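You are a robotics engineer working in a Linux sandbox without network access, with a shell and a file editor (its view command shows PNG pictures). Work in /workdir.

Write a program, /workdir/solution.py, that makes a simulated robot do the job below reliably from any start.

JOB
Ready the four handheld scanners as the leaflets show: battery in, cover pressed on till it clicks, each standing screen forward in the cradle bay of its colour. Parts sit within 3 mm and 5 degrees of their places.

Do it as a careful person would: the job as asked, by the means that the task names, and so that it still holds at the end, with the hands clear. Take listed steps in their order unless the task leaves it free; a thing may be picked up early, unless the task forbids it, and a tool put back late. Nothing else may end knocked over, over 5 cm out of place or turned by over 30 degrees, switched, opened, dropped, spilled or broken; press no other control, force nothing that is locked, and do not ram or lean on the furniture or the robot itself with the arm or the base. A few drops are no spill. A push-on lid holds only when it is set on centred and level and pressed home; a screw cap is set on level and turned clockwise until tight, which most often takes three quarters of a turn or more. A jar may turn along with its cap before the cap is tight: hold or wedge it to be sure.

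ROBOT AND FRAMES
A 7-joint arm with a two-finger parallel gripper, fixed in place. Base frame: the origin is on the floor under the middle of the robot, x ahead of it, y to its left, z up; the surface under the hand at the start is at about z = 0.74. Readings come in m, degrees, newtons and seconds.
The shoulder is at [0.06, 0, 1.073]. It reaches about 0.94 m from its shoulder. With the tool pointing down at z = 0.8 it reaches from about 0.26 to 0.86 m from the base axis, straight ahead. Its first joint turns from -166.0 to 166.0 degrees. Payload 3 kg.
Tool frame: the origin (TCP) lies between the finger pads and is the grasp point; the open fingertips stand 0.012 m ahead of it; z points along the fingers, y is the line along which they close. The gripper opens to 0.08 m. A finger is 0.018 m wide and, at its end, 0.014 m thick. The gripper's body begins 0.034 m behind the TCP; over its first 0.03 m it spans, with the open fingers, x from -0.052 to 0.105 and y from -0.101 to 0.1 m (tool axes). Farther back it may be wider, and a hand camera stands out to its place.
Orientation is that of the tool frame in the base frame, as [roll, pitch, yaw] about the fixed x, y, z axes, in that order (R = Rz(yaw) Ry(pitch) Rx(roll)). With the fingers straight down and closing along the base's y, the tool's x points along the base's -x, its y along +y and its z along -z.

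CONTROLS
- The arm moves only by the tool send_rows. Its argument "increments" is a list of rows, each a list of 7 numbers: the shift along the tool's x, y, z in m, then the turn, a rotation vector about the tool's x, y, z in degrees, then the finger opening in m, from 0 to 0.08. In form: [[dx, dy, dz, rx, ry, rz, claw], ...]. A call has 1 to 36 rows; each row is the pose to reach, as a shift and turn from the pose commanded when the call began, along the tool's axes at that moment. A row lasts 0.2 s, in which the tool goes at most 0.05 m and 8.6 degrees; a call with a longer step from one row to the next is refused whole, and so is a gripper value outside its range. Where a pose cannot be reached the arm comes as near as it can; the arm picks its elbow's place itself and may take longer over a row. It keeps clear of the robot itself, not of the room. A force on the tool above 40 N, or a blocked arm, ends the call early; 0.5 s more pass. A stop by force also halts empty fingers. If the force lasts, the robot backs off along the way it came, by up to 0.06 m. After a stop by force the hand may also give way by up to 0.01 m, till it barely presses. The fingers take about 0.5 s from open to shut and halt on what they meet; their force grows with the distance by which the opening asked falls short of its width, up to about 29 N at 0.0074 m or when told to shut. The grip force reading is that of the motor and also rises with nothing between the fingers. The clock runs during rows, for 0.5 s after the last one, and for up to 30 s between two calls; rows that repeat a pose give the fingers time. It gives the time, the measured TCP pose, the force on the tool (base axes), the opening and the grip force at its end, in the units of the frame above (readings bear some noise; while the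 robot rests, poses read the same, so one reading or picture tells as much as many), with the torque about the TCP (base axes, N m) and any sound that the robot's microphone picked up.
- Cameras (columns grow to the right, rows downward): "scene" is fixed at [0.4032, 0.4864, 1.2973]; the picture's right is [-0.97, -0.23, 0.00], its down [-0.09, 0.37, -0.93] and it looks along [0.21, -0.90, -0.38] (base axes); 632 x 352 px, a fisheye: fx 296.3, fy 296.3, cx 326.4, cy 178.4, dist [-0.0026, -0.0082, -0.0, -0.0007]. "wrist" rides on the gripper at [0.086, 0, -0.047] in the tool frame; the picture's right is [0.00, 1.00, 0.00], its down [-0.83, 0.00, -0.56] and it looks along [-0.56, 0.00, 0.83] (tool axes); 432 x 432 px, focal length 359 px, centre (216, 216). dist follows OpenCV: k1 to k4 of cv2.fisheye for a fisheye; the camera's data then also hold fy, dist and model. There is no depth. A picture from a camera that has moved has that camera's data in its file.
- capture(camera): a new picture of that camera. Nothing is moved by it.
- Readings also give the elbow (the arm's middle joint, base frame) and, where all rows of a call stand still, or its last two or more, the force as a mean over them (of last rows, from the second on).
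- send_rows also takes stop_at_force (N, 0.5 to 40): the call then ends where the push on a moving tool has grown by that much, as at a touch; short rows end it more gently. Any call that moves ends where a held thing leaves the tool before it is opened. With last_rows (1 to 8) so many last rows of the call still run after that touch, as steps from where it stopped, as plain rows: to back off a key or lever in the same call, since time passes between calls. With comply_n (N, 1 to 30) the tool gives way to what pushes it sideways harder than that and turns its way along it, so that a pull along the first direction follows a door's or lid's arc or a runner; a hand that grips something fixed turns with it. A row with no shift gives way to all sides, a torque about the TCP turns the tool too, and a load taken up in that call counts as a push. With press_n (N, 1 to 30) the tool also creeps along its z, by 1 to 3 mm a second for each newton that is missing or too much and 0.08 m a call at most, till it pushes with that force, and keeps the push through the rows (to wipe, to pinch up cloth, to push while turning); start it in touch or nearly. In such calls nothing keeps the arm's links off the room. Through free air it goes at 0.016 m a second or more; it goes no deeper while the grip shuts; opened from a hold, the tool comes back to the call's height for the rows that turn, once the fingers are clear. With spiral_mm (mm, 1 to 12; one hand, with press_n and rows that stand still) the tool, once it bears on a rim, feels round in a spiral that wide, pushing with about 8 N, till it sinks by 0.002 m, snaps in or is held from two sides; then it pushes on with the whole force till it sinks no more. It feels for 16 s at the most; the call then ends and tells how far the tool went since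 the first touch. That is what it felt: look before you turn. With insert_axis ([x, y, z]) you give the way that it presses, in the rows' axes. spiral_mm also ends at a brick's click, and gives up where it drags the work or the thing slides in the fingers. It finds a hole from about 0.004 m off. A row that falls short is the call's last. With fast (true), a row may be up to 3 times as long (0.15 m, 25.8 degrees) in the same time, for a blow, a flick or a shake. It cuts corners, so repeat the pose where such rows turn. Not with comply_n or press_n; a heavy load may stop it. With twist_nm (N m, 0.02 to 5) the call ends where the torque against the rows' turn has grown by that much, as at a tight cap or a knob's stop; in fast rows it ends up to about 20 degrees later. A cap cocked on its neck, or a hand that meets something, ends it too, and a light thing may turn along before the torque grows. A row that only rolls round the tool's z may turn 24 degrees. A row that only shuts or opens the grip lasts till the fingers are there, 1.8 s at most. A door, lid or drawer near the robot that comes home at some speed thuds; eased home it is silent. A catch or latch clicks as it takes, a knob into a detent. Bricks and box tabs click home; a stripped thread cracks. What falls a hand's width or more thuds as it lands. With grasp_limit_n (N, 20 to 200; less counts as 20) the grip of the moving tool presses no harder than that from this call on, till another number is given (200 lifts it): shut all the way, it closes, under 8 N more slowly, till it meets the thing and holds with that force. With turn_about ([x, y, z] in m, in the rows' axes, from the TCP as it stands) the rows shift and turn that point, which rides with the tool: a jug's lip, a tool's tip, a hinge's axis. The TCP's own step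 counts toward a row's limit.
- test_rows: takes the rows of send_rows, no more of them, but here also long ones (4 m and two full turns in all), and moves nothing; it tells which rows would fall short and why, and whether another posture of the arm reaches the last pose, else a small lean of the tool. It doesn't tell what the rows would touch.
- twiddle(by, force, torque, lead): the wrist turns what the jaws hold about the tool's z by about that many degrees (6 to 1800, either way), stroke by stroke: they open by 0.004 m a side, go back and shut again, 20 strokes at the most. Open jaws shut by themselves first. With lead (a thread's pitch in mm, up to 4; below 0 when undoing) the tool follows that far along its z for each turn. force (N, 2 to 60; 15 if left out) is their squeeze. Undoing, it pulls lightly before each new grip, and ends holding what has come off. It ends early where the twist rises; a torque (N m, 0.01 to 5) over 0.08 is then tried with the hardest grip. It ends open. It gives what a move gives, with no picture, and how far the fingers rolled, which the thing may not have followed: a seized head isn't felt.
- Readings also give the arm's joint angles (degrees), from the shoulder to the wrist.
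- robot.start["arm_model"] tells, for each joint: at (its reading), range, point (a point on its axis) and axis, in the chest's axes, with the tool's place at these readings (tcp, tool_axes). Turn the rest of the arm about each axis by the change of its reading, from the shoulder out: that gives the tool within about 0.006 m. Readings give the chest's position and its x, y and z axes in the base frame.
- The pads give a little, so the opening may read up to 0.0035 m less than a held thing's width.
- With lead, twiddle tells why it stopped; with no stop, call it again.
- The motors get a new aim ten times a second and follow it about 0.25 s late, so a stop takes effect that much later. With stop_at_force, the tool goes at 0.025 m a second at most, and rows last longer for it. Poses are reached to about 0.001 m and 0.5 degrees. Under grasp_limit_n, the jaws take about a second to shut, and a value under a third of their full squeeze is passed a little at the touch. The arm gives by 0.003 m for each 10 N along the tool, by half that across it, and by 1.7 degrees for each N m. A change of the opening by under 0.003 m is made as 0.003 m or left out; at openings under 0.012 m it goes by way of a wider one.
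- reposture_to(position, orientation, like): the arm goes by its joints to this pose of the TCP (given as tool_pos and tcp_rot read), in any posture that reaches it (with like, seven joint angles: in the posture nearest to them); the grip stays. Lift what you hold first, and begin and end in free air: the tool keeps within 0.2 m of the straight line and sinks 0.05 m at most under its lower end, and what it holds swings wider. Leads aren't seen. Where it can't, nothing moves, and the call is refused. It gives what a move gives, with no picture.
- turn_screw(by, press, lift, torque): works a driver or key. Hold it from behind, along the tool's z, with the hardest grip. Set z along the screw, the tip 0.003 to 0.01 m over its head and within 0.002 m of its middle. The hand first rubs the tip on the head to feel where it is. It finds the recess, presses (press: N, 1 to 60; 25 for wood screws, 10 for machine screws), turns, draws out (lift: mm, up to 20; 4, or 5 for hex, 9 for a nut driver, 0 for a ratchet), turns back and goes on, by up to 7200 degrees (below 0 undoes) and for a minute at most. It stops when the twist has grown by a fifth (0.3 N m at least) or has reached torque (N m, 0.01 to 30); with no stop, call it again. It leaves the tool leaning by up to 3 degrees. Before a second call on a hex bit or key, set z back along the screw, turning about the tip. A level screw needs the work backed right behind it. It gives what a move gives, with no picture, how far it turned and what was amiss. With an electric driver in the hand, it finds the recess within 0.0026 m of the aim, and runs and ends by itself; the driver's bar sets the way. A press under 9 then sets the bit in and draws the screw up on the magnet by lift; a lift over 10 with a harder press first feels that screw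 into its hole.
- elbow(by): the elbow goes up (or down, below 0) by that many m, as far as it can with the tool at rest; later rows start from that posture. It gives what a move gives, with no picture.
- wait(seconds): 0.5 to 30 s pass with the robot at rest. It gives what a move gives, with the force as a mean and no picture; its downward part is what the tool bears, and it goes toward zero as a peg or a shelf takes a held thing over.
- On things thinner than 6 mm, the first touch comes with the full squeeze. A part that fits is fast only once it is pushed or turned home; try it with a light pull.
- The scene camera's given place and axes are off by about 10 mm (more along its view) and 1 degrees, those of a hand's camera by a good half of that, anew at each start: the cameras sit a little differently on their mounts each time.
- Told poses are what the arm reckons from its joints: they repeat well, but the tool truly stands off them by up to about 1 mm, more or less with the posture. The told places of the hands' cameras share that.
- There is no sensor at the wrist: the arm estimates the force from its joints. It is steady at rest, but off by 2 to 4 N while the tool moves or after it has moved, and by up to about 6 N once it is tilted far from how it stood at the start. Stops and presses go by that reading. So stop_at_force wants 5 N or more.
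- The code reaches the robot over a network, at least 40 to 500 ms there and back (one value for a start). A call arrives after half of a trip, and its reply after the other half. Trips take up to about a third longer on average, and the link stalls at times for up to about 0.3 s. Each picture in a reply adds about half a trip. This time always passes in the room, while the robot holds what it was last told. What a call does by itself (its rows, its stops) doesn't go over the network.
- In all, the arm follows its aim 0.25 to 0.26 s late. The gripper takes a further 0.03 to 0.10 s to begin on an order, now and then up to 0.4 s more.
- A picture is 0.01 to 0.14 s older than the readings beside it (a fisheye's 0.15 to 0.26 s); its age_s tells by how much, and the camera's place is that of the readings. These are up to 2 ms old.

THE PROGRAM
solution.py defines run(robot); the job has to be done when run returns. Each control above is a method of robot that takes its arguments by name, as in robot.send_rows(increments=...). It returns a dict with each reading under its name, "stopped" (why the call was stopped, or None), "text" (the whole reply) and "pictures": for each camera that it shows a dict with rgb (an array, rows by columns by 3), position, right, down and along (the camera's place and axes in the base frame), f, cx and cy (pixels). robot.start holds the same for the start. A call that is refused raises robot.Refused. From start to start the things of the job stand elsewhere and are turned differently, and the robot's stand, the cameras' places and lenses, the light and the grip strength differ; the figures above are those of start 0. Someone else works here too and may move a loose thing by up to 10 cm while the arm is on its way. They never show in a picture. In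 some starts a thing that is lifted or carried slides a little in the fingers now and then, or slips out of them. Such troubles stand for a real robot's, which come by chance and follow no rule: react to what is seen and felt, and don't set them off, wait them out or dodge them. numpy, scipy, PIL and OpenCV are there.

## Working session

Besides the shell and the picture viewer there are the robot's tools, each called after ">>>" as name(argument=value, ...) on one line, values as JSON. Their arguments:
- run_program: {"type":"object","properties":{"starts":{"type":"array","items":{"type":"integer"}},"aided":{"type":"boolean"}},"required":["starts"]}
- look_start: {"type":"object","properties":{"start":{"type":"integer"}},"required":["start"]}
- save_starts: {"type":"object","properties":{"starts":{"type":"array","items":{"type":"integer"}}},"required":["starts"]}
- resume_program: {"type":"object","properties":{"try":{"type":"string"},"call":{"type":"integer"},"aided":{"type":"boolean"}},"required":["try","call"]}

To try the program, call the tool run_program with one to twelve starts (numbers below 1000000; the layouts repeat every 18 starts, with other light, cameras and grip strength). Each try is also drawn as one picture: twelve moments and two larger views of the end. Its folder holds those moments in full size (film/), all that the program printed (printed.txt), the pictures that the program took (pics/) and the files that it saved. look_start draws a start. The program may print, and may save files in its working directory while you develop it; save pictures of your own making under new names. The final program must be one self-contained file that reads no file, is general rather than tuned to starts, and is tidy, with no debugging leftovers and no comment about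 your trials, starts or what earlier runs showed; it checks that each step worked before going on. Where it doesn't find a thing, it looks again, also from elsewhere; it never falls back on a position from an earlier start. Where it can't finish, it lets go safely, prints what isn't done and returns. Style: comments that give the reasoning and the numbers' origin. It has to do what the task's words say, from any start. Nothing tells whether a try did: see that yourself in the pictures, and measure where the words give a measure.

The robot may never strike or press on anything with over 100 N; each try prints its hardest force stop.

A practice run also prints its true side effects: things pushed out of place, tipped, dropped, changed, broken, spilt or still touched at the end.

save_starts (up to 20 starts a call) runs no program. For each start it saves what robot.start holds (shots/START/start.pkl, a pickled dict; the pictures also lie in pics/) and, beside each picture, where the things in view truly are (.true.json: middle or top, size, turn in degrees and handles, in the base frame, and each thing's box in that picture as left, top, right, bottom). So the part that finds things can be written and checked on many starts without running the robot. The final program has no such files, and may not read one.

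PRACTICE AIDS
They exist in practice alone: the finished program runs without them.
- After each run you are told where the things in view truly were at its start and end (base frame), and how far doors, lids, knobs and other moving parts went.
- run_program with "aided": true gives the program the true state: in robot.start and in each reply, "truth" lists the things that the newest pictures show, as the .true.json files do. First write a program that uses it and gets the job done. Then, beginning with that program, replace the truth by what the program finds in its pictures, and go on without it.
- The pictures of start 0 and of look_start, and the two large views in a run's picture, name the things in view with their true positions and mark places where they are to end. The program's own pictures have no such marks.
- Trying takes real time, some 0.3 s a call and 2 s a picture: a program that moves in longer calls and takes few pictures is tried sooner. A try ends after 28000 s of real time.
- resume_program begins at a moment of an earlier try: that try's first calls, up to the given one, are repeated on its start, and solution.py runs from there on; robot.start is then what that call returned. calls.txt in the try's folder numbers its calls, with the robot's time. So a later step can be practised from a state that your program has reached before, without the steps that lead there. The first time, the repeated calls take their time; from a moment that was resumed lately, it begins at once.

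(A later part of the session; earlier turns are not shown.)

```bash
cd /workdir; cat src/p1_head.py src/p2_things.py src/p3_see.py
```

```text
"""Ready four handheld scanners: battery in, cover clicked on, upright in the bay of their colour.

All seeing is done with the wrist camera. Things are found by their colour and then measured by
fitting their known outlines to the picture's edges. Lengths are in m, angles in degrees.
"""
from collections import namedtuple
from contextlib import suppress
from functools import cached_property
from itertools import product

import cv2
import numpy as np
from scipy.ndimage import gaussian_filter1d, minimum_filter1d
from scipy.optimize import linear_sum_assignment
from scipy.spatial.transform import Rotation

# ------------------------------------------------------------------------------------ geometry

X, Y, Z = np.eye(3)


def frame(place=(0, 0, 0), turn=(0, 0, 0)):
    """The 4 x 4 pose with this origin and this rotation vector."""
    pose = np.eye(4)
    pose[:3, :3] = cv2.Rodrigues(np.radians(np.array(turn, float)))[0]
    pose[:3, 3] = place
    return pose


def twist_of(pose):
    return np.r_[pose[:3, 3], Rotation.from_matrix(pose[:3, :3]).as_rotvec(degrees=True)]


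def inv(pose):
    return np.linalg.inv(pose)


def carry(pose, points):
    return points @ pose[:3, :3].T + pose[:3, 3]


def bearing(vector):
    return np.degrees(np.arctan2(vector[1], vector[0]))


def angle(u, v):
    return np.degrees(np.arccos(np.clip(u @ v, -1, 1)))


def wrap(degrees, low=-180):
    return (degrees - low) % 360 + low


def gap(a, b):
    """How far apart the origins of two poses are."""
    return np.linalg.norm(a[:3, 3] - b[:3, 3])


def ramp(value, zero, one):
    return np.clip((value - zero) / (one - zero), 0, 1)


def grid(*axes):
    return np.array(list(product(*axes)), float)


def nudge(pose, twist, axes):
    """The pose shifted along and turned about the given axes, round its own origin."""
    moved = frame(turn=axes @ twist[3:]) @ pose
    moved[:3, 3] = pose[:3, 3] + axes @ twist[:3]
    return moved


def box_distance(points, box):
    """Distance of each point from a box (pose, half sizes); below zero inside it."""
    beyond = np.abs(carry(inv(box[0]), points)) - box[1]
    return np.linalg.norm(np.maximum(beyond, 0), axis=1) + np.minimum(beyond.max(1), 0)


def hidden(eye, points, boxes):
    """Which points are behind or in one of the boxes, seen from the eye."""
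    behind = np.zeros(len(points), bool)
    for pose, half in boxes:
        back = inv(pose)
        start = carry(back, eye)
        way = carry(back, points) - start + 1e-12
        low, high = (-half - start) / way, (half - start) / way
        enter, leave = np.minimum(low, high).max(1), np.maximum(low, high).min(1)
        behind |= (enter < leave) & (enter < 1) & (leave > 0)
    return behind


# -------------------------------------------------------------------------------------- things
# The sizes were measured on the things themselves, by fitting these outlines to close pictures
# from several sides. A thing's origin is its middle. A scanner's x points to its black head and
# its z out of its back, where the battery goes.

COLOURS = ("yellow", "red", "green", "white")
PAINT_OF = {"battery": "blue", "cover": "black", "cradle": "light"}
HALF = {"scanner": np.array([0.0748, 0.0277, 0.012]),
        "battery": np.array([0.029, 0.019, 0.0085]),
        "cover": np.array([0.033, 0.023, 0.0065])}
ROUNDING = {"scanner": 0.0038, "battery": 0.002, "cover": 0.0024}
HEAD_X = 0.062                                   # where the black head begins
WELL_X, WELL_HALF = 0.0037, (0.02975, 0.01975)   # the battery well: 0.75 mm of play a side
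GLASS_X, GLASS_HALF = -0.007, (0.0635, 0.0235)   # screen and keys, on the front
# The battery stands 9 mm proud of its 8 mm deep well; the cover sits over it on the back.
SEAT = {"battery": frame((WELL_X, 0, 0.0125)), "cover": frame((WELL_X, 0, 0.0185))}
# The cradle's origin is on the table under the middle of its row of bays; x points to its rear.
BAYS_Y = (0.132, 0.044, -0.044, -0.132)
BAY_FLOOR = 0.016
CRADLE_BOXES = [(frame((0, 0, 0.023)), np.array([0.030, 0.176, 0.023])),
                (frame((-0.0085, 0, 0.008)), np.array([0.041, 0.182, 0.008])),
                (frame((0, 0, 0.004)), np.array([0.014, 0.205, 0.004]))]   # the bolted tabs
FLAT_LABEL, UPRIGHT_LABEL = (-0.0393, 0, 0.0161), (-0.0302, 0, 0.0313)

# An outline is an array of edge points. An edge between two faces (normals a and b) counts only
# where it is a silhouette. A painted edge lies on face a, and b leads out of the colour.
EDGE = np.dtype([("at", float, 3), ("along", float, 3), ("a", float, 3), ("b", float, 3),
                 ("radius", float), ("painted", bool), ("colour", "U6")])


def edge(middle, half_way, a, b, colour, radius=0.0, painted=False):
    """Points about 4 mm apart on the edge that runs half_way to either side of the middle."""
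    length = np.linalg.norm(half_way)
    count = max(3, round(length / 0.002))
    return np.array([(middle + step * half_way, half_way / length, a, b, radius, painted, colour)
                     for step in np.linspace(-1, 1, count + 2)[1:-1]], EDGE)


def box_outline(half, radius, colour, middle=(0, 0, 0)):
    core = np.diag(half - radius)
    return np.concatenate([
        edge(middle + s * core[i] + t * core[j], core[3 - i - j],
             s * np.eye(3)[i], t * np.eye(3)[j], colour, radius)
        for (i, j), s, t in product(((0, 1), (0, 2), (1, 2)), (-1, 1), (-1, 1))])


def rim(middle, u, v, face, colour, outward, painted=True):
    """A rectangle (half sides u, v) on a face: a patch of the colour, or an opening in it."""
    return np.concatenate([
        edge(middle + s * across, 0.92 * along, face,
             outward * s * across / np.linalg.norm(across), colour, painted=painted)
        for (across, along), s in product(((u, v), (v, u)), (-1, 1))])


def scanner_outline(colour, fitted):
    half, radius = HALF["scanner"], ROUNDING["scanner"]
    body = box_outline(half, radius, colour)
    body["colour"][body["at"][:, 0] > HEAD_X] = "black"
    # Lit from below, white takes on the table's colour; it is still brighter than black.
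    paint = "light" if colour == "white" else colour
    glass = rim(GLASS_X * X - half[2] * Z, GLASS_HALF[0] * X, GLASS_HALF[1] * Y, -Z, paint, -1)
    pieces = [body, glass[glass["b"][:, 0] < 0.5]]     # its frame is too thin to see at the tail
    for (face, along), side in product(((Z, Y), (Y, Z)), (-1, 1)):
        pieces.append(edge(HEAD_X * X + side * half * face, (half - radius) * along, side * face,
                           X, paint, painted=True))
    if fitted:
        top = fitted[-1]
        pieces.append(box_outline(HALF[top], ROUNDING[top], PAINT_OF[top], SEAT[top][:3, 3]))
    if "cover" not in fitted:
        pieces.append(rim(WELL_X * X + half[2] * Z, WELL_HALF[0] * X, WELL_HALF[1] * Y, Z,
                          colour, -1, painted=False))
    return np.concatenate(pieces)


def cradle_outline():
    """The two colour labels in front of each bay, all brighter than the black cradle."""
    return np.concatenate([
        rim(y * Y + middle, height, 0.0261 * Y, face, "light", 1) for y in BAYS_Y
        for middle, height, face in ((FLAT_LABEL, 0.0066 * X, Z), (UPRIGHT_LABEL, 0.0116 * Z, -X))])


class Thing:
    """A scanner, a battery, a cover or the cradle, and what is known of it."""

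    def __init__(self, kind, colour=None, pose=None):
        self.kind, self.pose = kind, pose
        self.colour = colour or PAINT_OF[kind]
        self.half = HALF.get(kind)
        self.name = f"{colour} {kind}" if colour else kind
        self.fitted = []        # what a scanner has been given so far
        self.docked = self.held = self.handled = False
        self.lost = pose is None   # not, or no longer, where its pose says
        self.redraw()

    def redraw(self):
        if self.kind == "scanner":
            self.outline = scanner_outline(self.colour, self.fitted)
        elif self.kind == "cradle":
            self.outline = cradle_outline()
        else:
            self.outline = box_outline(self.half, ROUNDING[self.kind], self.colour)

    def boxes(self, pose=None, grow=0.0):
        pose = self.pose if pose is None else pose
        own = CRADLE_BOXES if self.kind == "cradle" else [(np.eye(4), self.half)]
        own = own + [(SEAT[part], HALF[part]) for part in self.fitted]
        return [(pose @ place, half + grow) for place, half in own]

    def silhouette(self, pose, eye):
        """The outline's points that show from the eye; b becomes the way out of the colour."""
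        points = self.outline.copy()
        eye = carry(inv(pose), eye)
        sight = eye - points["at"]
        a, b, painted = points["a"], points["b"], points["painted"]
        # A rounded edge shows where its surface normal is square to the line of sight.
        normal = np.cross(points["along"], sight)
        normal /= np.linalg.norm(normal, axis=1, keepdims=True)
        normal *= np.sign((normal * (a + b)).sum(1, keepdims=True))
        shows = np.where(painted, (a * sight).sum(1) > 0.2 * np.linalg.norm(sight, axis=1),
                         ((normal * a).sum(1) > 0) & ((normal * b).sum(1) > 0))
        points["at"] += points["radius"][:, None] * normal
        points["b"][~painted] = normal[~painted]
        points = points[shows]
        if self.fitted:
            # The boxes are shrunk so that their square corners do not hide the rounded edges.
            points = points[~hidden(eye, points["at"], self.boxes(np.eye(4), -0.0014))]
        return points


# -------------------------------------------------------------------------------------- seeing

# Hue and saturation of each paint in the plane of log(red / green) and log(blue / green), with
# the table's colour as the white balance. Shadows leave these ratios alone.
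PAINTS = {"red": (-10, 1.2), "yellow": (-75, 1.4), "green": (-133, 0.8), "blue": (143, 0.7)}
CELL = 0.004                      # of the top-down maps, which span 1.1 m round the base
PLAN_AXIS = np.arange(-1.1, 1.1, CELL)
# How far a fit may be expected to move a thing: shifts, then turns. Zero holds it.
SWUNG = (0.005, 0.001, 0.003, 1, 3, 1)       # tool axes: the pads fix y, and turns about x and z
SLID = (0.005, 0.001, 0.002, 0, 0, 0)
ANYHOW = (0.01, 0.01, 0.01, 10, 10, 10)
GOOD = 0.7                        # the least quality of a fit that is believed
FAIR = 0.5                        # the same, for a fit that only bears out what was expected


def table_colour(pictures):
    """The table's colour in this light: it is the commonest of the bluish greys."""
    pixels = np.concatenate([cv2.GaussianBlur(np.float32(rgb), (0, 0), 1.5)[::8, ::8].reshape(-1, 3)
                             for rgb in pictures])
    tint = np.log((pixels[:, ::2] + 2) / (pixels[:, 1:2] + 2))
    # In neutral light its tint is (-0.17, 0.06); a camera's cast shifts that by up to 0.2.
    near = (np.hypot(*(tint - mode).T) < 0.05
            for mode in grid(np.arange(-0.41, 0.04, 0.02), np.arange(-0.12, 0.27, 0.02)))
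    return np.median(pixels[max(near, key=np.sum)], axis=0)


class Camera:
    """What all pictures share: the mount's error and the table's colour and height."""

    def __init__(self):
        self.error = np.eye(4)
        self.doubt = 0.007        # of the camera's place, till it is calibrated
        self.white = None
        self.table = 0.74

    @property
    def lying(self):
        """The leeway of a thing on the table; its height is as doubtful as the camera's."""
        return 0.02, 0.02, self.doubt, 0, 0, 20


class View:
    """One wrist picture, with the hand's state at that moment."""

    def __init__(self, picture, tool, opening, camera, held=()):
        self.rgb = picture["rgb"].astype(np.float32)
        self.told = frame(picture["position"])
        axes = np.transpose([picture[name] for name in ("right", "down", "along")])
        self.told[:3, :3] = Rotation.from_matrix(axes).as_matrix()
        self.focal = picture["f"]
        self.centre = np.array([picture["cx"], picture["cy"]]) - 0.5   # pixel middles are whole
        self.tool, self.opening, self.camera = tool, opening, camera
        self.held = held          # boxes of what is in the hand
        self.maps = None

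    @property
    def eye(self):
        return (self.told @ self.camera.error)[:3, 3]

    def project(self, points, error=None):
        local = carry(inv(self.told @ (self.camera.error if error is None else error)), points)
        return self.centre + self.focal * local[..., :2] / np.maximum(local[..., 2:], 1e-3)

    def shows(self, points, boxes=()):
        """Which points are in the picture, clear of the fingers and not behind the boxes."""
        pixels = self.project(points)
        inside = ((pixels > 3) & (pixels < np.array(self.rgb.shape[1::-1]) - 4)).all(1)
        half = np.array([0.011, 0.015, 0.027]) + self.camera.doubt
        fingers = [(self.tool @ frame((0, side * (self.opening / 2 + 0.016), -0.015)), half)
                   for side in (-1, 1)]
        # An edge in front of the black pads shows no better than one behind them.
        beyond = points + 2 * (points - self.eye)
        return inside & ~hidden(self.eye, beyond, fingers) & ~hidden(self.eye, points, boxes)

    def layer(self, name):
        """A map that is about 1 higher on the named colour than on the table."""
        if self.maps is None:
            level = np.log((cv2.GaussianBlur(self.rgb, (0, 0), 1) + 2) / (self.camera.white + 2))
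            level = level.astype(np.float32)
            a, b, light = level[..., 0] - level[..., 1], level[..., 2] - level[..., 1], level.max(2)
            saturation, hue = np.hypot(a, b), bearing((a, b))
            self.maps = {paint: ramp(saturation, 0.3 * full, 0.7 * full)
                         * ramp(np.abs(wrap(hue - own)), 35, 18)
                         for paint, (own, full) in PAINTS.items()}
            # Black and white are both 0.2 warmer than the table; their brightness tells which.
            grey = ramp(a - b, 0.04, 0.17) * ramp(saturation, 0.5, 0.3)
            black = 0.6 * (grey - light - ramp(saturation, 0.3, 0.7))
            self.maps.update(white=0.7 * grey + 0.4 * light, black=black,
                             light=light, table=ramp(saturation, 0.13, 0.07), rgb=self.rgb)
        return self.maps[name]

    def read(self, name, pixels):
        """A map's values at these pixels."""
        count = pixels.size // 2
        rows = np.resize(pixels.astype(np.float32), (count // 256 + 1, 256, 2))   # remap wants 2-D
        values = cv2.remap(self.layer(name), rows, None, cv2.INTER_LINEAR,
                           borderMode=cv2.BORDER_REPLICATE)
        depth = values.shape[2:]
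        return values.reshape(-1, *depth)[:count].reshape(pixels.shape[:-1] + depth)

    def read_own(self, colours, pixels):
        """For each point (first axis), the map of that point's own colour."""
        values = np.zeros(pixels.shape[:-1], np.float32)
        for colour in set(colours):
            values[colours == colour] = self.read(colour, pixels[colours == colour])
        return values

    @cached_property
    def from_above(self):
        """The map cells that show, 10 mm up at the things' mid height: indices, and pixels."""
        cells = np.stack(np.meshgrid(PLAN_AXIS, PLAN_AXIS, indexing="ij"), -1)
        near = np.linalg.norm(cells - self.eye[:2], axis=2) < 0.7
        points = np.c_[cells[near], np.full(near.sum(), self.camera.table + 0.01)]
        good = self.shows(points, self.held)
        return np.argwhere(near)[good], self.project(points[good])


def image_normals(view, pose, points):
    """Where outline points lie in the picture, and the unit normals out of their colour."""
    pixels, along, out = (view.project(carry(pose, points["at"] + 1e-4 * step))
                          for step in (0, points["along"], points["b"]))
    normal = (along - pixels)[:, ::-1] * [1, -1]
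    normal *= np.sign((normal * (out - pixels)).sum(1, keepdims=True))
    return pixels, normal / (np.linalg.norm(normal, axis=1, keepdims=True) + 1e-12)


class Match:
    """The picture's edges that lie within reach (pixels) of a thing's outline at a pose."""

    def __init__(self, view, thing, pose, reach, boxes=()):
        points = thing.silhouette(pose, view.eye)
        shows = view.shows(carry(pose, points["at"]), boxes)
        self.view, self.seen = view, shows.mean()
        # The outlines are true to 0.5 mm, which from close by is more than a pixel.
        self.slack = np.clip(0.0005 * view.focal / np.linalg.norm(pose[:3, 3] - view.eye), 1, 2)
        self.reach = reach = round(2 * reach * self.slack) / 2
        self.points = points = points[shows]
        self.pixels, self.normal = image_normals(view, pose, points)
        self.offset = self.weight = np.zeros(len(points))
        self.found = self.pixels
        if not len(points):
            return
        steps = np.arange(-reach - 3, reach + 3.1, 0.5)
        across = self.pixels[:, None] + steps[:, None] * self.normal[:, None]
        sideways = self.normal[:, None, ::-1] * [1, -1]
        lines = [across + shift * sideways for shift in (-1.5, 0, 1.5)]
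        rgb = np.mean([view.read("rgb", line) for line in lines], 0)
        colour = np.mean([view.read_own(points["colour"], line) for line in lines], 0)
        # The colour's fall from 2.5 px inside to 2.5 px outside says which edge is the thing's
        # own and not a shadow's; the steepest change of the picture says where exactly it is.
        slope = np.linalg.norm(gaussian_filter1d(rgb, 1.3, axis=1, order=1), axis=2)[:, 5:-5]
        fall = np.clip(colour[:, :-10] - colour[:, 10:], 0, 0.7)
        steps, mid = steps[6:-6], slope[:, 1:-1]
        peak = (mid >= slope[:, :-2]) & (mid >= slope[:, 2:])
        merit = peak * np.sqrt(mid) * fall[:, 1:-1] ** 2 * np.exp(-0.5 * (steps / reach) ** 2)
        row, best = np.arange(len(points)), merit.argmax(1)
        before, top, after = (slope[row, best + k] for k in range(3))
        self.offset = steps[best] + 0.25 * (after - before) / (2 * top - before - after + 1e-6)
        self.weight = (merit[row, best] > 0) * ramp(fall[row, best + 1], 0.1, 0.3)
        self.offset = np.where(self.weight > 0, self.offset, 0)
        self.found = self.pixels + self.offset[:, None] * self.normal

    def share(self, group=slice(None)):
        """The share of the points, or of a group of them, that have their edge where it belongs."""
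        agrees = (self.weight * ramp(np.abs(self.offset) / self.slack, 2, 1))[group]
        return agrees.sum() / max(len(agrees), 5)

    @property
    def quality(self):
        """The share of agreeing points; the worse of lengthwise and crosswise edges counts double.

        Or else a scanner that is shifted along itself, or taken end for end, would seem to fit.
        """
        lengthwise = np.abs(self.points["along"][:, 0]) > 0.5
        shares = [self.share(lengthwise), self.share(~lengthwise)]
        return (sum(shares) + min(shares)) / 3

    def misfit(self, pose, error=None):
        pixels = self.view.project(carry(pose, self.points["at"]), error)
        return ((pixels - self.found) * self.normal).sum(1)


def least_misfit(misfit, weight, leeway, start, scale):
    """Robust Gauss-Newton steps; leeway is each value's expected distance from zero."""
    leeway, values = np.array(leeway, float), start.copy()
    units = np.diag(leeway)[leeway > 0]
    for _ in range(4):
        now = misfit(values)
        slopes = np.transpose([(misfit(values + 1e-3 * unit) - now) / 1e-3 for unit in units])
        trust = weight / (1 + (now / scale) ** 2)
        pull = slopes.T @ (trust * now) + values[leeway > 0] / leeway[leeway > 0]
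        values -= np.linalg.solve((slopes.T * trust) @ slopes + np.eye(len(units)), pull) @ units
    return values


def refine(view, thing, start, leeway, boxes=(), axes=np.eye(3), reaches=(7, 4, 2.5, 2.5)):
    """Pull the outline onto the picture's edges. Gives the pose and its last match."""
    twist = np.zeros(6)
    for reach in reaches:
        match = Match(view, thing, nudge(start, twist, axes), reach, boxes)
        twist = least_misfit(lambda t: match.misfit(nudge(start, t, axes)), match.weight,
                             leeway, twist, match.reach / 4)
    pose = nudge(start, twist, axes)
    return pose, Match(view, thing, pose, 2.5, boxes)


def search(view, thing, guesses, shifts, leeway, boxes=(), axes=np.eye(3), keep=3):
    """Try every guess at every shift for colour contrast along the outline; refine the best."""
    ranked = []
    for guess in guesses:
        points = thing.silhouette(guess, view.eye)
        at = carry(guess, points["at"])
        shows = view.shows(at, boxes)
        if shows.sum() < 12:
            continue
        normal = image_normals(view, guess, points[shows])[1][:, None]
        pixels = view.project(at[shows, None] + shifts)
        # 2.5 mm to either side of the edge spans the steps between the shifts.
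        band = normal * max(2.5, 0.0025 * view.focal / np.linalg.norm(guess[:3, 3] - view.eye))
        inner, outer = (view.read_own(points["colour"][shows], pixels + s * band) for s in (-1, 1))
        score = np.clip(inner - outer, -0.2, 0.7).sum(0) / np.sqrt(shows.sum() * len(shows))
        ranked.append((score.max(), frame(shifts[score.argmax()]) @ guess))
    ranked.sort(key=lambda entry: -entry[0])
    fits = [refine(view, thing, pose, leeway, boxes, axes) for _, pose in ranked[:keep]]
    return max(fits, key=lambda fit: fit[1].quality * fit[1].seen ** 0.3, default=(None, None))


def blobs(view, colour):
    """Middles (x, y) of the patches of a colour that have table round them, the widest first."""
    cells, pixels = view.from_above
    if not len(cells):
        return []
    corner = cells.min(0)
    cells = tuple((cells - corner).T)

    def mean(values, radius):
        sheet = np.zeros(np.max(cells, axis=1) + 1, np.float32)
        sheet[cells] = values
        disc = cv2.getStructuringElement(cv2.MORPH_ELLIPSE, (2 * round(radius / CELL) + 1,) * 2)
        return cv2.filter2D(sheet, -1, disc / disc.sum(), borderType=cv2.BORDER_CONSTANT)

    own, table = view.read(colour, pixels), view.read("table", pixels)
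    # 16 mm fits within the narrowest patch, a battery; 60 mm reaches past any thing's side.
    around = mean(table, 0.06)
    contrast = mean(own, 0.016) - mean(own * table, 0.06) / (around + 1e-3) * mean(1, 0.016)
    height = cv2.GaussianBlur(np.clip(contrast, 0, 0.9), (0, 0), 0.008 / CELL)
    peaks = (height == cv2.dilate(height, np.ones((7, 7)))) & (contrast > 0.45) & (around > 0.12)
    return PLAN_AXIS[np.argwhere(peaks)[np.argsort(-height[peaks])] + corner]


def table_round(match):
    """The share of a matched outline that has bare table just outside it."""
    outer = ~match.points["painted"] & (match.points["radius"] > 0)
    if not outer.any():
        return 0.0
    return match.view.read("table", (match.pixels + 5 * match.normal)[outer]).mean()
```

```bash
cd /workdir; cat src/p4_find.py src/p5_arm.py src/p6_bench.py
```

```text
def table_shifts(count):
    return grid(*[np.arange(-count, count + 1) * 0.004] * 2, [0])


def resting(thing, pose, table):
    """The pose, raised or lowered so that the thing rests on the table."""
    lowest = min(carry(place, grid(*zip(-half, half)))[:, 2].min()
                 for place, half in thing.boxes(pose))
    return frame((table - lowest) * Z) @ pose


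def tilt(pose):
    """How far the most nearly upright axis is from upright."""
    return np.degrees(np.arccos(min(np.abs(pose[2, :3]).max(), 1)))


def level(pose):
    """The pose with its most nearly upright axis set quite upright."""
    axis = np.abs(pose[2, :3]).argmax()
    pivot = np.cross(pose[:3, axis] * np.sign(pose[2, axis]), Z)
    turn = pivot / (np.linalg.norm(pivot) + 1e-12) * tilt(pose)
    return nudge(pose, np.r_[0, 0, 0, turn], np.eye(3))


def settled(thing, pose, table):
    """The pose set flat on the table if it is nearly so. If not, the thing rests on something."""
    flat = resting(thing, level(pose), table)
    return flat if tilt(pose) < 4 and gap(flat, pose) < 0.006 else pose


def spot(view, model, boxes):
    """Things like the model that lie on the table, as (merit, pose).

    Nothing is sought behind the boxes, which are those of things already accounted for.
    """
    camera = view.camera
    # A scanner's widest patch of colour is its tail; the small parts look alike end for end.
    scanner = model.kind == "scanner"
    flat = resting(model, frame(0.05 * X * scanner), camera.table)
    found, taken = [], list(boxes)
    for x, y in blobs(view, model.colour):
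        if hidden(view.eye, np.array([[x, y, camera.table + 0.01]]), taken)[0]:
            continue
        guesses = [frame((x, y, 0), yaw * Z) @ flat
                   for yaw in (range(0, 360, 8) if scanner else range(0, 180, 12))]
        pose, match = search(view, model, guesses, table_shifts(3), camera.lying, taken)
        if match and match.quality > GOOD and match.seen > 0.65 and table_round(match) > 0.3:
            found.append((match.quality * match.seen, resting(model, pose, camera.table)))
            taken += model.boxes(pose)
    return found


def spot_fallen(view, model, point, boxes):
    """The best fit, on the line of sight to the point, of a thing that may have landed anyhow."""
    table, scanner = view.camera.table, model.kind == "scanner"
    if scanner:       # either face up, propped up or on its tail
        turns = grid((0, 180), range(-90, 46, 15), range(0, 360, 10))
    else:             # on a scanner, or half on it
        turns = grid((-25, 0, 25), (-25, 0, 25), range(0, 180, 12))
    guesses = []
    for turn, rise in product(turns, (0,) if scanner else (0, 0.018)):
        pose = frame(turn=Rotation.from_euler("xyz", turn, degrees=True).as_rotvec(degrees=True))
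        height = resting(model, pose, table + rise)[2, 3]
        pose[:3, 3] = point + (view.eye - point) * (height - point[2]) / (view.eye[2] - point[2])
        guesses.append(pose)
    pose, match = search(view, model, guesses, table_shifts(5), ANYHOW, boxes, keep=12)
    # With all six ways free, a part of an outline fits almost anything.
    if match is None or match.quality < GOOD or match.quality * match.seen < 0.62:
        return []
    # It must rest on something: a fit that floats is that of a larger thing farther off.
    points = carry(pose, model.outline["at"])
    gaps = [points[:, 2].min() - table] + [box_distance(points, box).min() for box in boxes]
    return [(match.quality * match.seen, settled(model, pose, table))] if min(gaps) < 0.008 else []


def spot_cradle(view, cradle, boxes):
    """The best fit of the row of labels, taking each patch of paint for each of the bays."""
    table = view.camera.table
    patches = [(x, y, table) for colour in COLOURS[:3] for x, y in blobs(view, colour)
               if not hidden(view.eye, np.array([[x, y, table + 0.01]]), boxes)[0]]
    # The cradle faces the robot, give or take 40 degrees. Seen aslant, a bay's two labels make
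    # one patch 28 mm in front of it.
    guesses = [frame(patch, (bearing(patch) + turn) * Z) @ frame((0.028, -y, 0))
               for patch, y, turn in product(patches[:4], BAYS_Y, range(-40, 41, 2))]
    return search(view, cradle, guesses, table_shifts(3), view.camera.lying, boxes, keep=5)


def bay_colours(view, cradle):
    """For each colour, the y of the bay whose labels have it."""
    labels = grid([0], BAYS_Y, [0])[:, None] + np.concatenate(
        [label + grid([0], np.linspace(-0.018, 0.018, 5), [0])
         for label in (FLAT_LABEL, UPRIGHT_LABEL)])
    pixels = view.project(carry(cradle.pose, labels))
    shares = np.array([view.read(colour, pixels).mean(1) for colour in COLOURS])
    return {COLOURS[row]: BAYS_Y[column]
            for row, column in zip(*linear_sum_assignment(shares, maximize=True))}


def calibrate(camera, thing, matches, boxes):
    """Find the camera's error, and the table's height, from matches of one thing from all round.

    Only the right error makes all views agree on where the thing lies. Tells whether they do.
    """
    start, values = thing.pose, np.zeros(12)
    leeway = (0.02, 0.02, 0.002, 0, 0, 10) + (0.007,) * 3 + (0.7,) * 3

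    def misfit(trial):
        pose, error = nudge(start, trial[:6], np.eye(3)), frame(trial[6:9], trial[9:])
        return np.concatenate([match.misfit(pose, error) for match in matches])

    for scale in (10, 3, 1, 0.6, 0.5):
        weight = np.concatenate([match.weight for match in matches])
        values = least_misfit(misfit, weight, leeway, values, scale)
        pose, camera.error = nudge(start, values[:6], np.eye(3)), frame(values[6:9], values[9:])
        if scale <= 1:
            matches = [Match(match.view, thing, pose, 3, boxes) for match in matches]
    if min(match.quality for match in matches) < GOOD:
        camera.error = np.eye(4)
        return False
    camera.table += values[2]
    camera.doubt = 0.001
    return True


# ------------------------------------------------------------------------------------- the arm
# An aim is (x, y, z, yaw, pitch). The fingers always close along a level line. Yaw is the hand's
# heading, with the camera at its rear; a pitch above zero swings the fingertips forward.

SHOULDER = np.array([0.06, 0, 1.073])
SWING = 102           # to either side; farther round, the arm would meet the robot's own body
WIDE = 0.08
FINGERTIP = 0.012
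GIVE = 0.00047        # m for each N pressed, as measured by how far the hand sinks on opening


class Setback(Exception):
    """A step did not work out; the job recovers and tries again."""


def tool_pose(aim):
    return frame(aim[:3], aim[3] * Z) @ frame(turn=(180 - aim[4]) * Y)


def aim_of(tool):
    yaw = bearing(tool[:3, 1]) - 90
    forward, _, up = frame(turn=-yaw * Z)[:3, :3] @ tool[:3, 2]
    return np.array([*tool[:3, 3], yaw, bearing((-up, forward))])


def aim_for(pose, in_hand):
    """The aim that brings a thing, held like this, to this pose."""
    aim = aim_of(pose @ inv(in_hand))
    aim[:3] = pose[:3, 3] - tool_pose(aim)[:3, :3] @ in_hand[:3, 3]
    return aim


def raised(aim, height):
    return aim + [0, 0, height, 0, 0]


def backed(aim, distance):
    return aim - [*(distance * tool_pose(aim)[:3, 2]), 0, 0]


def viewpoint(point, yaw, pitch, distance):
    """The aim that has the point in the middle of the picture at this distance."""
    focus = np.array([0.086, 0, -0.047]) + distance * np.array([-0.563, 0, 0.826])
    return np.array([*(point - tool_pose([0, 0, 0, yaw, pitch])[:3, :3] @ focus), yaw, pitch])


def polar(aim):
    """(radius, azimuth, z, wrist turn, pitch) about the first joint.

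    The last joint allows wrist turns from -119 to 209, so they are counted round their middle.
    """
    out = aim[:2] - SHOULDER[:2]
    return np.array([np.hypot(*out), bearing(out), aim[2], wrap(aim[3] - bearing(out), -135),
                     aim[4]])


def from_polar(radius, azimuth, z, turn=0, pitch=0):
    x, y, _ = SHOULDER + frame(turn=azimuth * Z)[:3, 0] * radius
    return np.array([x, y, z, azimuth + turn, pitch])


def reachable(aim, spare=0.0):
    """Whether the arm gets there with its elbow up. The lengths are those of its arm model."""
    radius, azimuth, z, turn, pitch = polar(aim)
    fingers = tool_pose([0, 0, 0, turn, pitch])[:3, 2]
    # The last joint lies 0.207 m behind the TCP and 0.088 m beside the wrist's middle, which
    # gets 0.719 m from the shoulder with the arm stretched; 0.712 keeps the elbow bent.
    joint = np.array([radius, 0, z - SHOULDER[2]]) - 0.207 * fingers
    beside = joint - (joint @ fingers) * fingers
    wrist = joint - 0.088 * beside / np.linalg.norm(beside)
    stretch = np.linalg.norm(wrist)
    if stretch > 0.712 - spare or radius < 0.24 or abs(azimuth) > SWING or not -107 < turn < 197:
        return False
    # The upper arm spans 0.327 m and the forearm 0.393 m, 12 degrees off its own axis. The wrist
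    # bends upward by 32 degrees at the most.
    corner = np.arccos(min((stretch ** 2 + 0.393 ** 2 - 0.327 ** 2) / (2 * 0.393 * stretch), 1))
    forearm = bearing(wrist[::2]) - np.degrees(corner) - 12
    return bearing(fingers[::2]) - forearm < 28 or fingers[0] < 0


def between(start, end, step, turn):
    """Aims from start to end in steps, swinging round the base so as to keep clear of it."""
    a, b = polar(start), polar(end)
    radial, swing, rise, wrist, pitch = b - a
    shift = np.linalg.norm([radial, np.radians(swing) * max(a[0], b[0]), rise])
    count = int(max(shift / step, np.hypot(swing + wrist, pitch) / turn)) + 1
    return [from_polar(*(a + (b - a) * k / count)) for k in range(1, count + 1)]


def shell(low, high, spacing):
    """Points on the faces of a box."""
    points = grid(*(np.linspace(a, b, int((b - a) / spacing) + 2) for a, b in zip(low, high)))
    return points[(np.isclose(points, low) | np.isclose(points, high)).any(1)]


# The gripper's body with the camera, as the data sheet spans it plus 3 mm, and the wrist behind.
BODY = np.concatenate([shell((-0.056, -0.104, -0.1), (0.108, 0.104, -0.031), 0.018),
                       shell((-0.06, -0.06, -0.3), (0.06, 0.06, -0.1), 0.05)])


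def hand_points(opening):
    """Points all over the hand (tool axes). A finger thickens from 14 mm at its tip."""
    x, side, outer, z = grid((-0.009, 0, 0.009), (-1, 1), (0, 0.5, 1),
                             np.linspace(-0.034, FINGERTIP, 9)).T
    thickness = np.interp(z, (-0.034, -0.011, FINGERTIP), (0.027, 0.017, 0.014))
    return np.concatenate([BODY, np.c_[x, side * (opening / 2 + outer * thickness), z]])


class Arm:
    def __init__(self, robot):
        self.robot = robot
        self.claw = WIDE
        self.note(robot.start)
        self.commanded = self.tool        # rows count from here, and no reading tells it

    def note(self, reply):
        self.reply = reply
        self.tool = frame(reply["tool_pos"])
        self.tool[:3, :3] = Rotation.from_euler("xyz", reply["tcp_rot"], degrees=True).as_matrix()
        self.aim = aim_of(self.tool)
        self.opening = reply["opening"]

    def send(self, aims, **how):
        """Run through the aims, a row each. Gives the reason if the arm was stopped."""
        # 24 rows of 7 degrees stay under half a turn, so their rotation vectors are unambiguous.
        for first in range(0, len(aims), 24):
            poses = [tool_pose(aim) for aim in aims[first:first + 24]]
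            rows = [[*twist_of(inv(self.commanded) @ pose), self.claw] for pose in poses]
            try:
                self.note(self.robot.send_rows(increments=np.array(rows).tolist(), **how))
            except self.robot.Refused as refusal:
                self.commanded = self.tool
                return str(refusal)
            error = twist_of(inv(poses[-1]) @ self.tool)
            if self.reply["stopped"] or "press_n" in how:
                error[2] += GIVE * how.get("press_n", 0)
            elif how:
                error *= 0        # a touch too light to stop the arm may hold it back
            elif np.abs(error / [0.001, 0.001, 0.001, 0.5, 0.5, 0.5]).max() < 1.5:
                error *= 0.3      # within the arm's own scatter: only a lasting error adds up
            self.commanded = poses[-1] @ frame(error[:3], error[3:])
            if self.reply["stopped"]:
                return self.reply["stopped"]
        return None

    def follow(self, aims, step=0.035, turn=7, **how):
        """Go by way of these aims, pausing for a row at each so as not to cut the corner."""
        path = []
        for start, end in zip([self.aim, *aims], aims):
            path += between(start, end, step, turn) + [end]
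        return self.send(path, **how)

    def miss(self, aim):
        """How far the hand is off the aim; a degree counts as 1 mm, its effect at 57 mm."""
        turn = np.hypot(wrap(aim[3] - self.aim[3]), aim[4] - self.aim[4])
        return max(np.linalg.norm(aim[:3] - self.aim[:3]), turn / 1000)

    def grip(self, claw):
        self.claw = float(np.clip(claw, 0, WIDE))
        self.send([self.aim] * 2)

    def lift_elbow(self):
        """The elbow drifts sideways over many moves, which uses up the last joint's range.

        With the hand leaning the wrist may be straight, and then this would wind it up instead.
        """
        if abs(self.reply["joint angles"][2]) > 20 and abs(self.aim[4]) < 10:
            with suppress(self.robot.Refused):
                self.note(self.robot.elbow(by=0.3))

    def unwind(self, height):
        """Rise, draw in, and there take the plain elbow-up posture, whatever the joints were at."""
        _, azimuth, _, turn, pitch = polar(self.aim)
        azimuth, turn = np.clip(azimuth, -80, 80), np.clip(turn, -90, 180)
        home = from_polar(0.42, azimuth, height, turn)
        self.follow([raised(self.aim, 0.06), from_polar(0.42, azimuth, height, turn, pitch)])
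        turned = Rotation.from_matrix(tool_pose(home)[:3, :3]).as_euler("xyz", degrees=True)
        with suppress(self.robot.Refused):
            self.note(self.robot.reposture_to(position=home[:3].tolist(),
                                              orientation=turned.tolist(),
                                              like=[azimuth, -19, 0, 146, 0, 53, -turn]))
            self.commanded = self.tool


# ----------------------------------------------------------------------------------- the bench

LEAFLET_LEAN = 0.5                # they lean back by 28 degrees: tan 28 = 0.53
ROW_Y = np.arange(-0.8, 0.8, 0.01)


class Bench:
    """What lies where, as far as the pictures have told."""

    def __init__(self):
        self.camera = Camera()
        self.scanners = [Thing("scanner", colour) for colour in COLOURS]
        self.parts = []           # loose batteries and covers
        self.cradle = Thing("cradle")
        self.bays = {}
        self.feet = None          # for each of ROW_Y, the x at which leaflets or the edge begin
        self.inland = None        # top-down map of the distance from the table's edge

    def things(self, but=()):
        return [thing for thing in [self.cradle, *self.scanners, *self.parts]
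                if not (thing.lost or thing.held or thing in but)]

    def boxes(self, but=(), grow=0.0):
        return [box for thing in self.things(but) for box in thing.boxes(grow=grow)]

    def loose(self, kind):
        return [part for part in self.things() if part.kind == kind]

    def missing(self):
        """The things that the job still needs and whose places are not known."""
        names = [thing.name for thing in [self.cradle, *self.scanners] if thing.lost]
        for kind in SEAT:
            needed = sum(kind not in scanner.fitted for scanner in self.scanners)
            at_hand = sum(part.kind == kind and not part.lost for part in self.parts)
            names += [kind] * (needed - at_hand)
        return names

    def berth(self, scanner):
        """Where a scanner is to stand: head up, its back to the cradle's rear."""
        pose = frame((0, self.bays[scanner.colour], BAY_FLOOR + scanner.half[0]))
        pose[:3, :3] = np.transpose([Z, -Y, X])
        return self.cradle.pose @ pose

    def forget(self, which=lambda thing: True):
        """Drop what is known of the loose things, or of some of them."""
        for thing in self.things([self.cradle]):
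            if not thing.docked and which(thing):
                thing.lost = True
        self.parts = [part for part in self.parts if not part.lost]

    def contradicted(self, thing, views, least_seen):
        """Whether the thing should show in a view and does not. If it does, its pose is renewed."""
        doubted = False
        leeway = self.camera.lying if tilt(thing.pose) < 1 else ANYHOW
        for view in views:
            boxes = self.boxes([thing]) + list(view.held)
            points = carry(thing.pose, thing.silhouette(thing.pose, view.eye)["at"])
            if view.shows(points, boxes).mean() > least_seen:
                pose, match = refine(view, thing, thing.pose, leeway, boxes)
                if match.quality > (FAIR if gap(pose, thing.pose) < 0.003 else GOOD):
                    thing.pose = settled(thing, pose, self.camera.table)
                    return False
                doubted = True
        return doubted

    def in_berth(self, scanner, view):
        """Whether the view shows the scanner in its bay, within the 3 mm and 5 degrees allowed."""
        berth = self.berth(scanner)
        pose, match = refine(view, scanner, berth, (0.003, 0.003, 0.003, 3, 3, 3),
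                             self.boxes([scanner], -0.001) + list(view.held))
        scanner.docked = (match.quality > FAIR and gap(pose, berth) < 0.003
                          and angle(pose[:3, 0], Z) < 5)
        if scanner.docked:
            scanner.pose, scanner.lost = berth, False
        return scanner.docked

    def odd_patches(self, view, boxes):
        """Middles (x, y) of the patches on the table that nothing known accounts for."""
        cells, pixels = view.from_above
        points = np.c_[PLAN_AXIS[cells], np.full(len(cells), self.camera.table + 0.01)]
        odd = (view.read("table", pixels) < 0.3) & ~hidden(view.eye, points, boxes)
        sheet = np.zeros_like(self.inland, np.uint8)
        sheet[tuple(cells[odd & self.on_table(points)].T)] = 1
        sheet = cv2.morphologyEx(sheet, cv2.MORPH_OPEN, np.ones((4, 4)))
        _, _, sizes, middles = cv2.connectedComponentsWithStats(sheet)
        # From a third of a battery up to three scanners.
        wanted = np.abs(sizes[:, cv2.CC_STAT_AREA] * CELL ** 2 - 0.013) < 0.0123
        return list(PLAN_AXIS[0] + CELL * middles[wanted, ::-1])

    def fallen(self, model, view):
        """Fits, as (merit, pose), of a thing that may have been dropped."""
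        boxes = self.boxes(grow=0.002) + list(view.held)
        places = self.odd_patches(view, boxes)
        if model.kind != "scanner":       # on top of a scanner, only its colour gives it away
            places += [place for place in blobs(view, model.colour)
                       if any(np.hypot(*(place - scanner.pose[:2, 3])) < 0.09
                              for scanner in self.scanners if not scanner.lost)]
        return [find for place in places
                for find in spot_fallen(view, model, np.r_[place, self.camera.table + 0.01], boxes)]

    def find_scanners(self, views):
        for scanner in self.scanners:
            if not scanner.lost:
                continue
            if scanner.handled and any(self.in_berth(scanner, view) for view in views):
                continue
            found = [find for view in views
                     for find in spot(view, scanner, self.boxes() + list(view.held))]
            if scanner.handled:
                found += [find for view in views for find in self.fallen(scanner, view)]
            found = [find for find in found if self.on_table(find[1][:3, 3])]
            if found:
                scanner.pose, scanner.lost = max(found, key=lambda find: find[0])[1], False

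    def find_cradle(self, views):
        boxes = self.boxes([self.cradle])
        fits = [spot_cradle(view, self.cradle, boxes) for view in views]
        fits = [(pose, match) for pose, match in fits if match and match.quality > 0.55]
        if fits:
            pose, match = max(fits, key=lambda fit: fit[1].quality * fit[1].seen)
            self.cradle.pose = resting(self.cradle, pose, self.camera.table)
            self.cradle.lost = False
            self.bays = bay_colours(match.view, self.cradle)

    def find_parts(self, views):
        for kind in SEAT:
            boxes = self.boxes(grow=self.camera.doubt)
            found = [find for view in views
                     for find in spot(view, Thing(kind), boxes + list(view.held))]
            for _, pose in sorted(found, key=lambda find: -find[0]):
                middle = pose[None, :3, 3]
                if self.on_table(middle[0]) and all(box_distance(middle, box)[0] > 0.012
                                                    for box in self.boxes()):
                    self.parts.append(Thing(kind, pose=pose))

    def find_fallen_parts(self, views):
        for kind in SEAT.keys() & self.missing():
            found = [find for view in views for find in self.fallen(Thing(kind), view)]
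            if found:
                self.parts.append(Thing(kind, pose=max(found, key=lambda find: find[0])[1]))

    def absorb(self, views, target=None):
        """Bring everything up to date with these views. A part of the target is enough to judge."""
        self.forget(lambda thing: self.contradicted(thing, views, 0.4 if thing is target else 0.75))
        self.find_scanners(views)
        self.find_parts(views)

    def chart(self, views):
        """Map the table's extent, and from it the foot of the leaflets behind the cradle."""
        free = np.zeros((len(PLAN_AXIS),) * 2, np.uint8)
        boxes = self.boxes(grow=0.008)
        for view in views:
            cells, _ = view.from_above
            points = np.c_[PLAN_AXIS[cells], np.full(len(cells), self.camera.table)]
            # What the things hide counts as table, but no farther than 50 mm behind the bays.
            masked = hidden(view.eye, points, boxes)
            masked &= carry(inv(self.cradle.pose), points)[:, 0] < 0.05
            bare = view.read("table", view.project(points)) > 0.6
            free[tuple(cells[masked | bare].T)] = 1
        free = cv2.morphologyEx(free, cv2.MORPH_OPEN, np.ones((3, 3)))
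        # Parts not yet found leave holes of up to 90 mm, which are no edges.
        free = cv2.morphologyEx(free, cv2.MORPH_CLOSE, cv2.getStructuringElement(
            cv2.MORPH_ELLIPSE, (round(0.09 / CELL) | 1,) * 2))
        free[[0, -1]] = free[:, [0, -1]] = 0
        self.inland = cv2.distanceTransform(free, cv2.DIST_L2, 3) * CELL
        depths = np.arange(-0.12, 0.2, CELL)
        rows = self.depth_inland(carry(self.cradle.pose, grid(depths, ROW_Y, [0])))
        blocked = rows.reshape(len(depths), -1) == 0
        blocked[-1] = True
        self.feet = minimum_filter1d(depths[blocked.argmax(0)], 7)

    def depth_inland(self, points):
        cells = np.round((points[..., :2] - PLAN_AXIS[0]) / CELL).astype(int)
        return self.inland[tuple(np.clip(cells, 0, len(PLAN_AXIS) - 1).T)]

    def on_table(self, point):
        """Not past the edge or the leaflets' feet: those carry pictures of the things sought."""
        return self.inland is None or self.depth_inland(point) > 0.02

    def clearance(self, points, boxes):
        """The least distance of the points from the boxes and (less 8 mm) from the leaflets."""
        room = [0.05 if points[:, 2].min() > self.camera.table else -1]
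        if self.feet is not None:
            x, y, z = carry(inv(self.cradle.pose), points).T
            near = np.abs(y) < 0.6          # farther out the map ends at the table's edge
            wall = np.interp(y, ROW_Y, self.feet) + LEAFLET_LEAN * z - x - 0.008
            room.append(wall[near].min(initial=1))
        low, high = points.min(0), points.max(0)
        for box in boxes:
            middle = box[0][:3, 3]
            if np.linalg.norm(middle - np.clip(middle, low, high)) < np.linalg.norm(box[1]) + 0.05:
                room.append(box_distance(points, box).min())
        return min(room)
```

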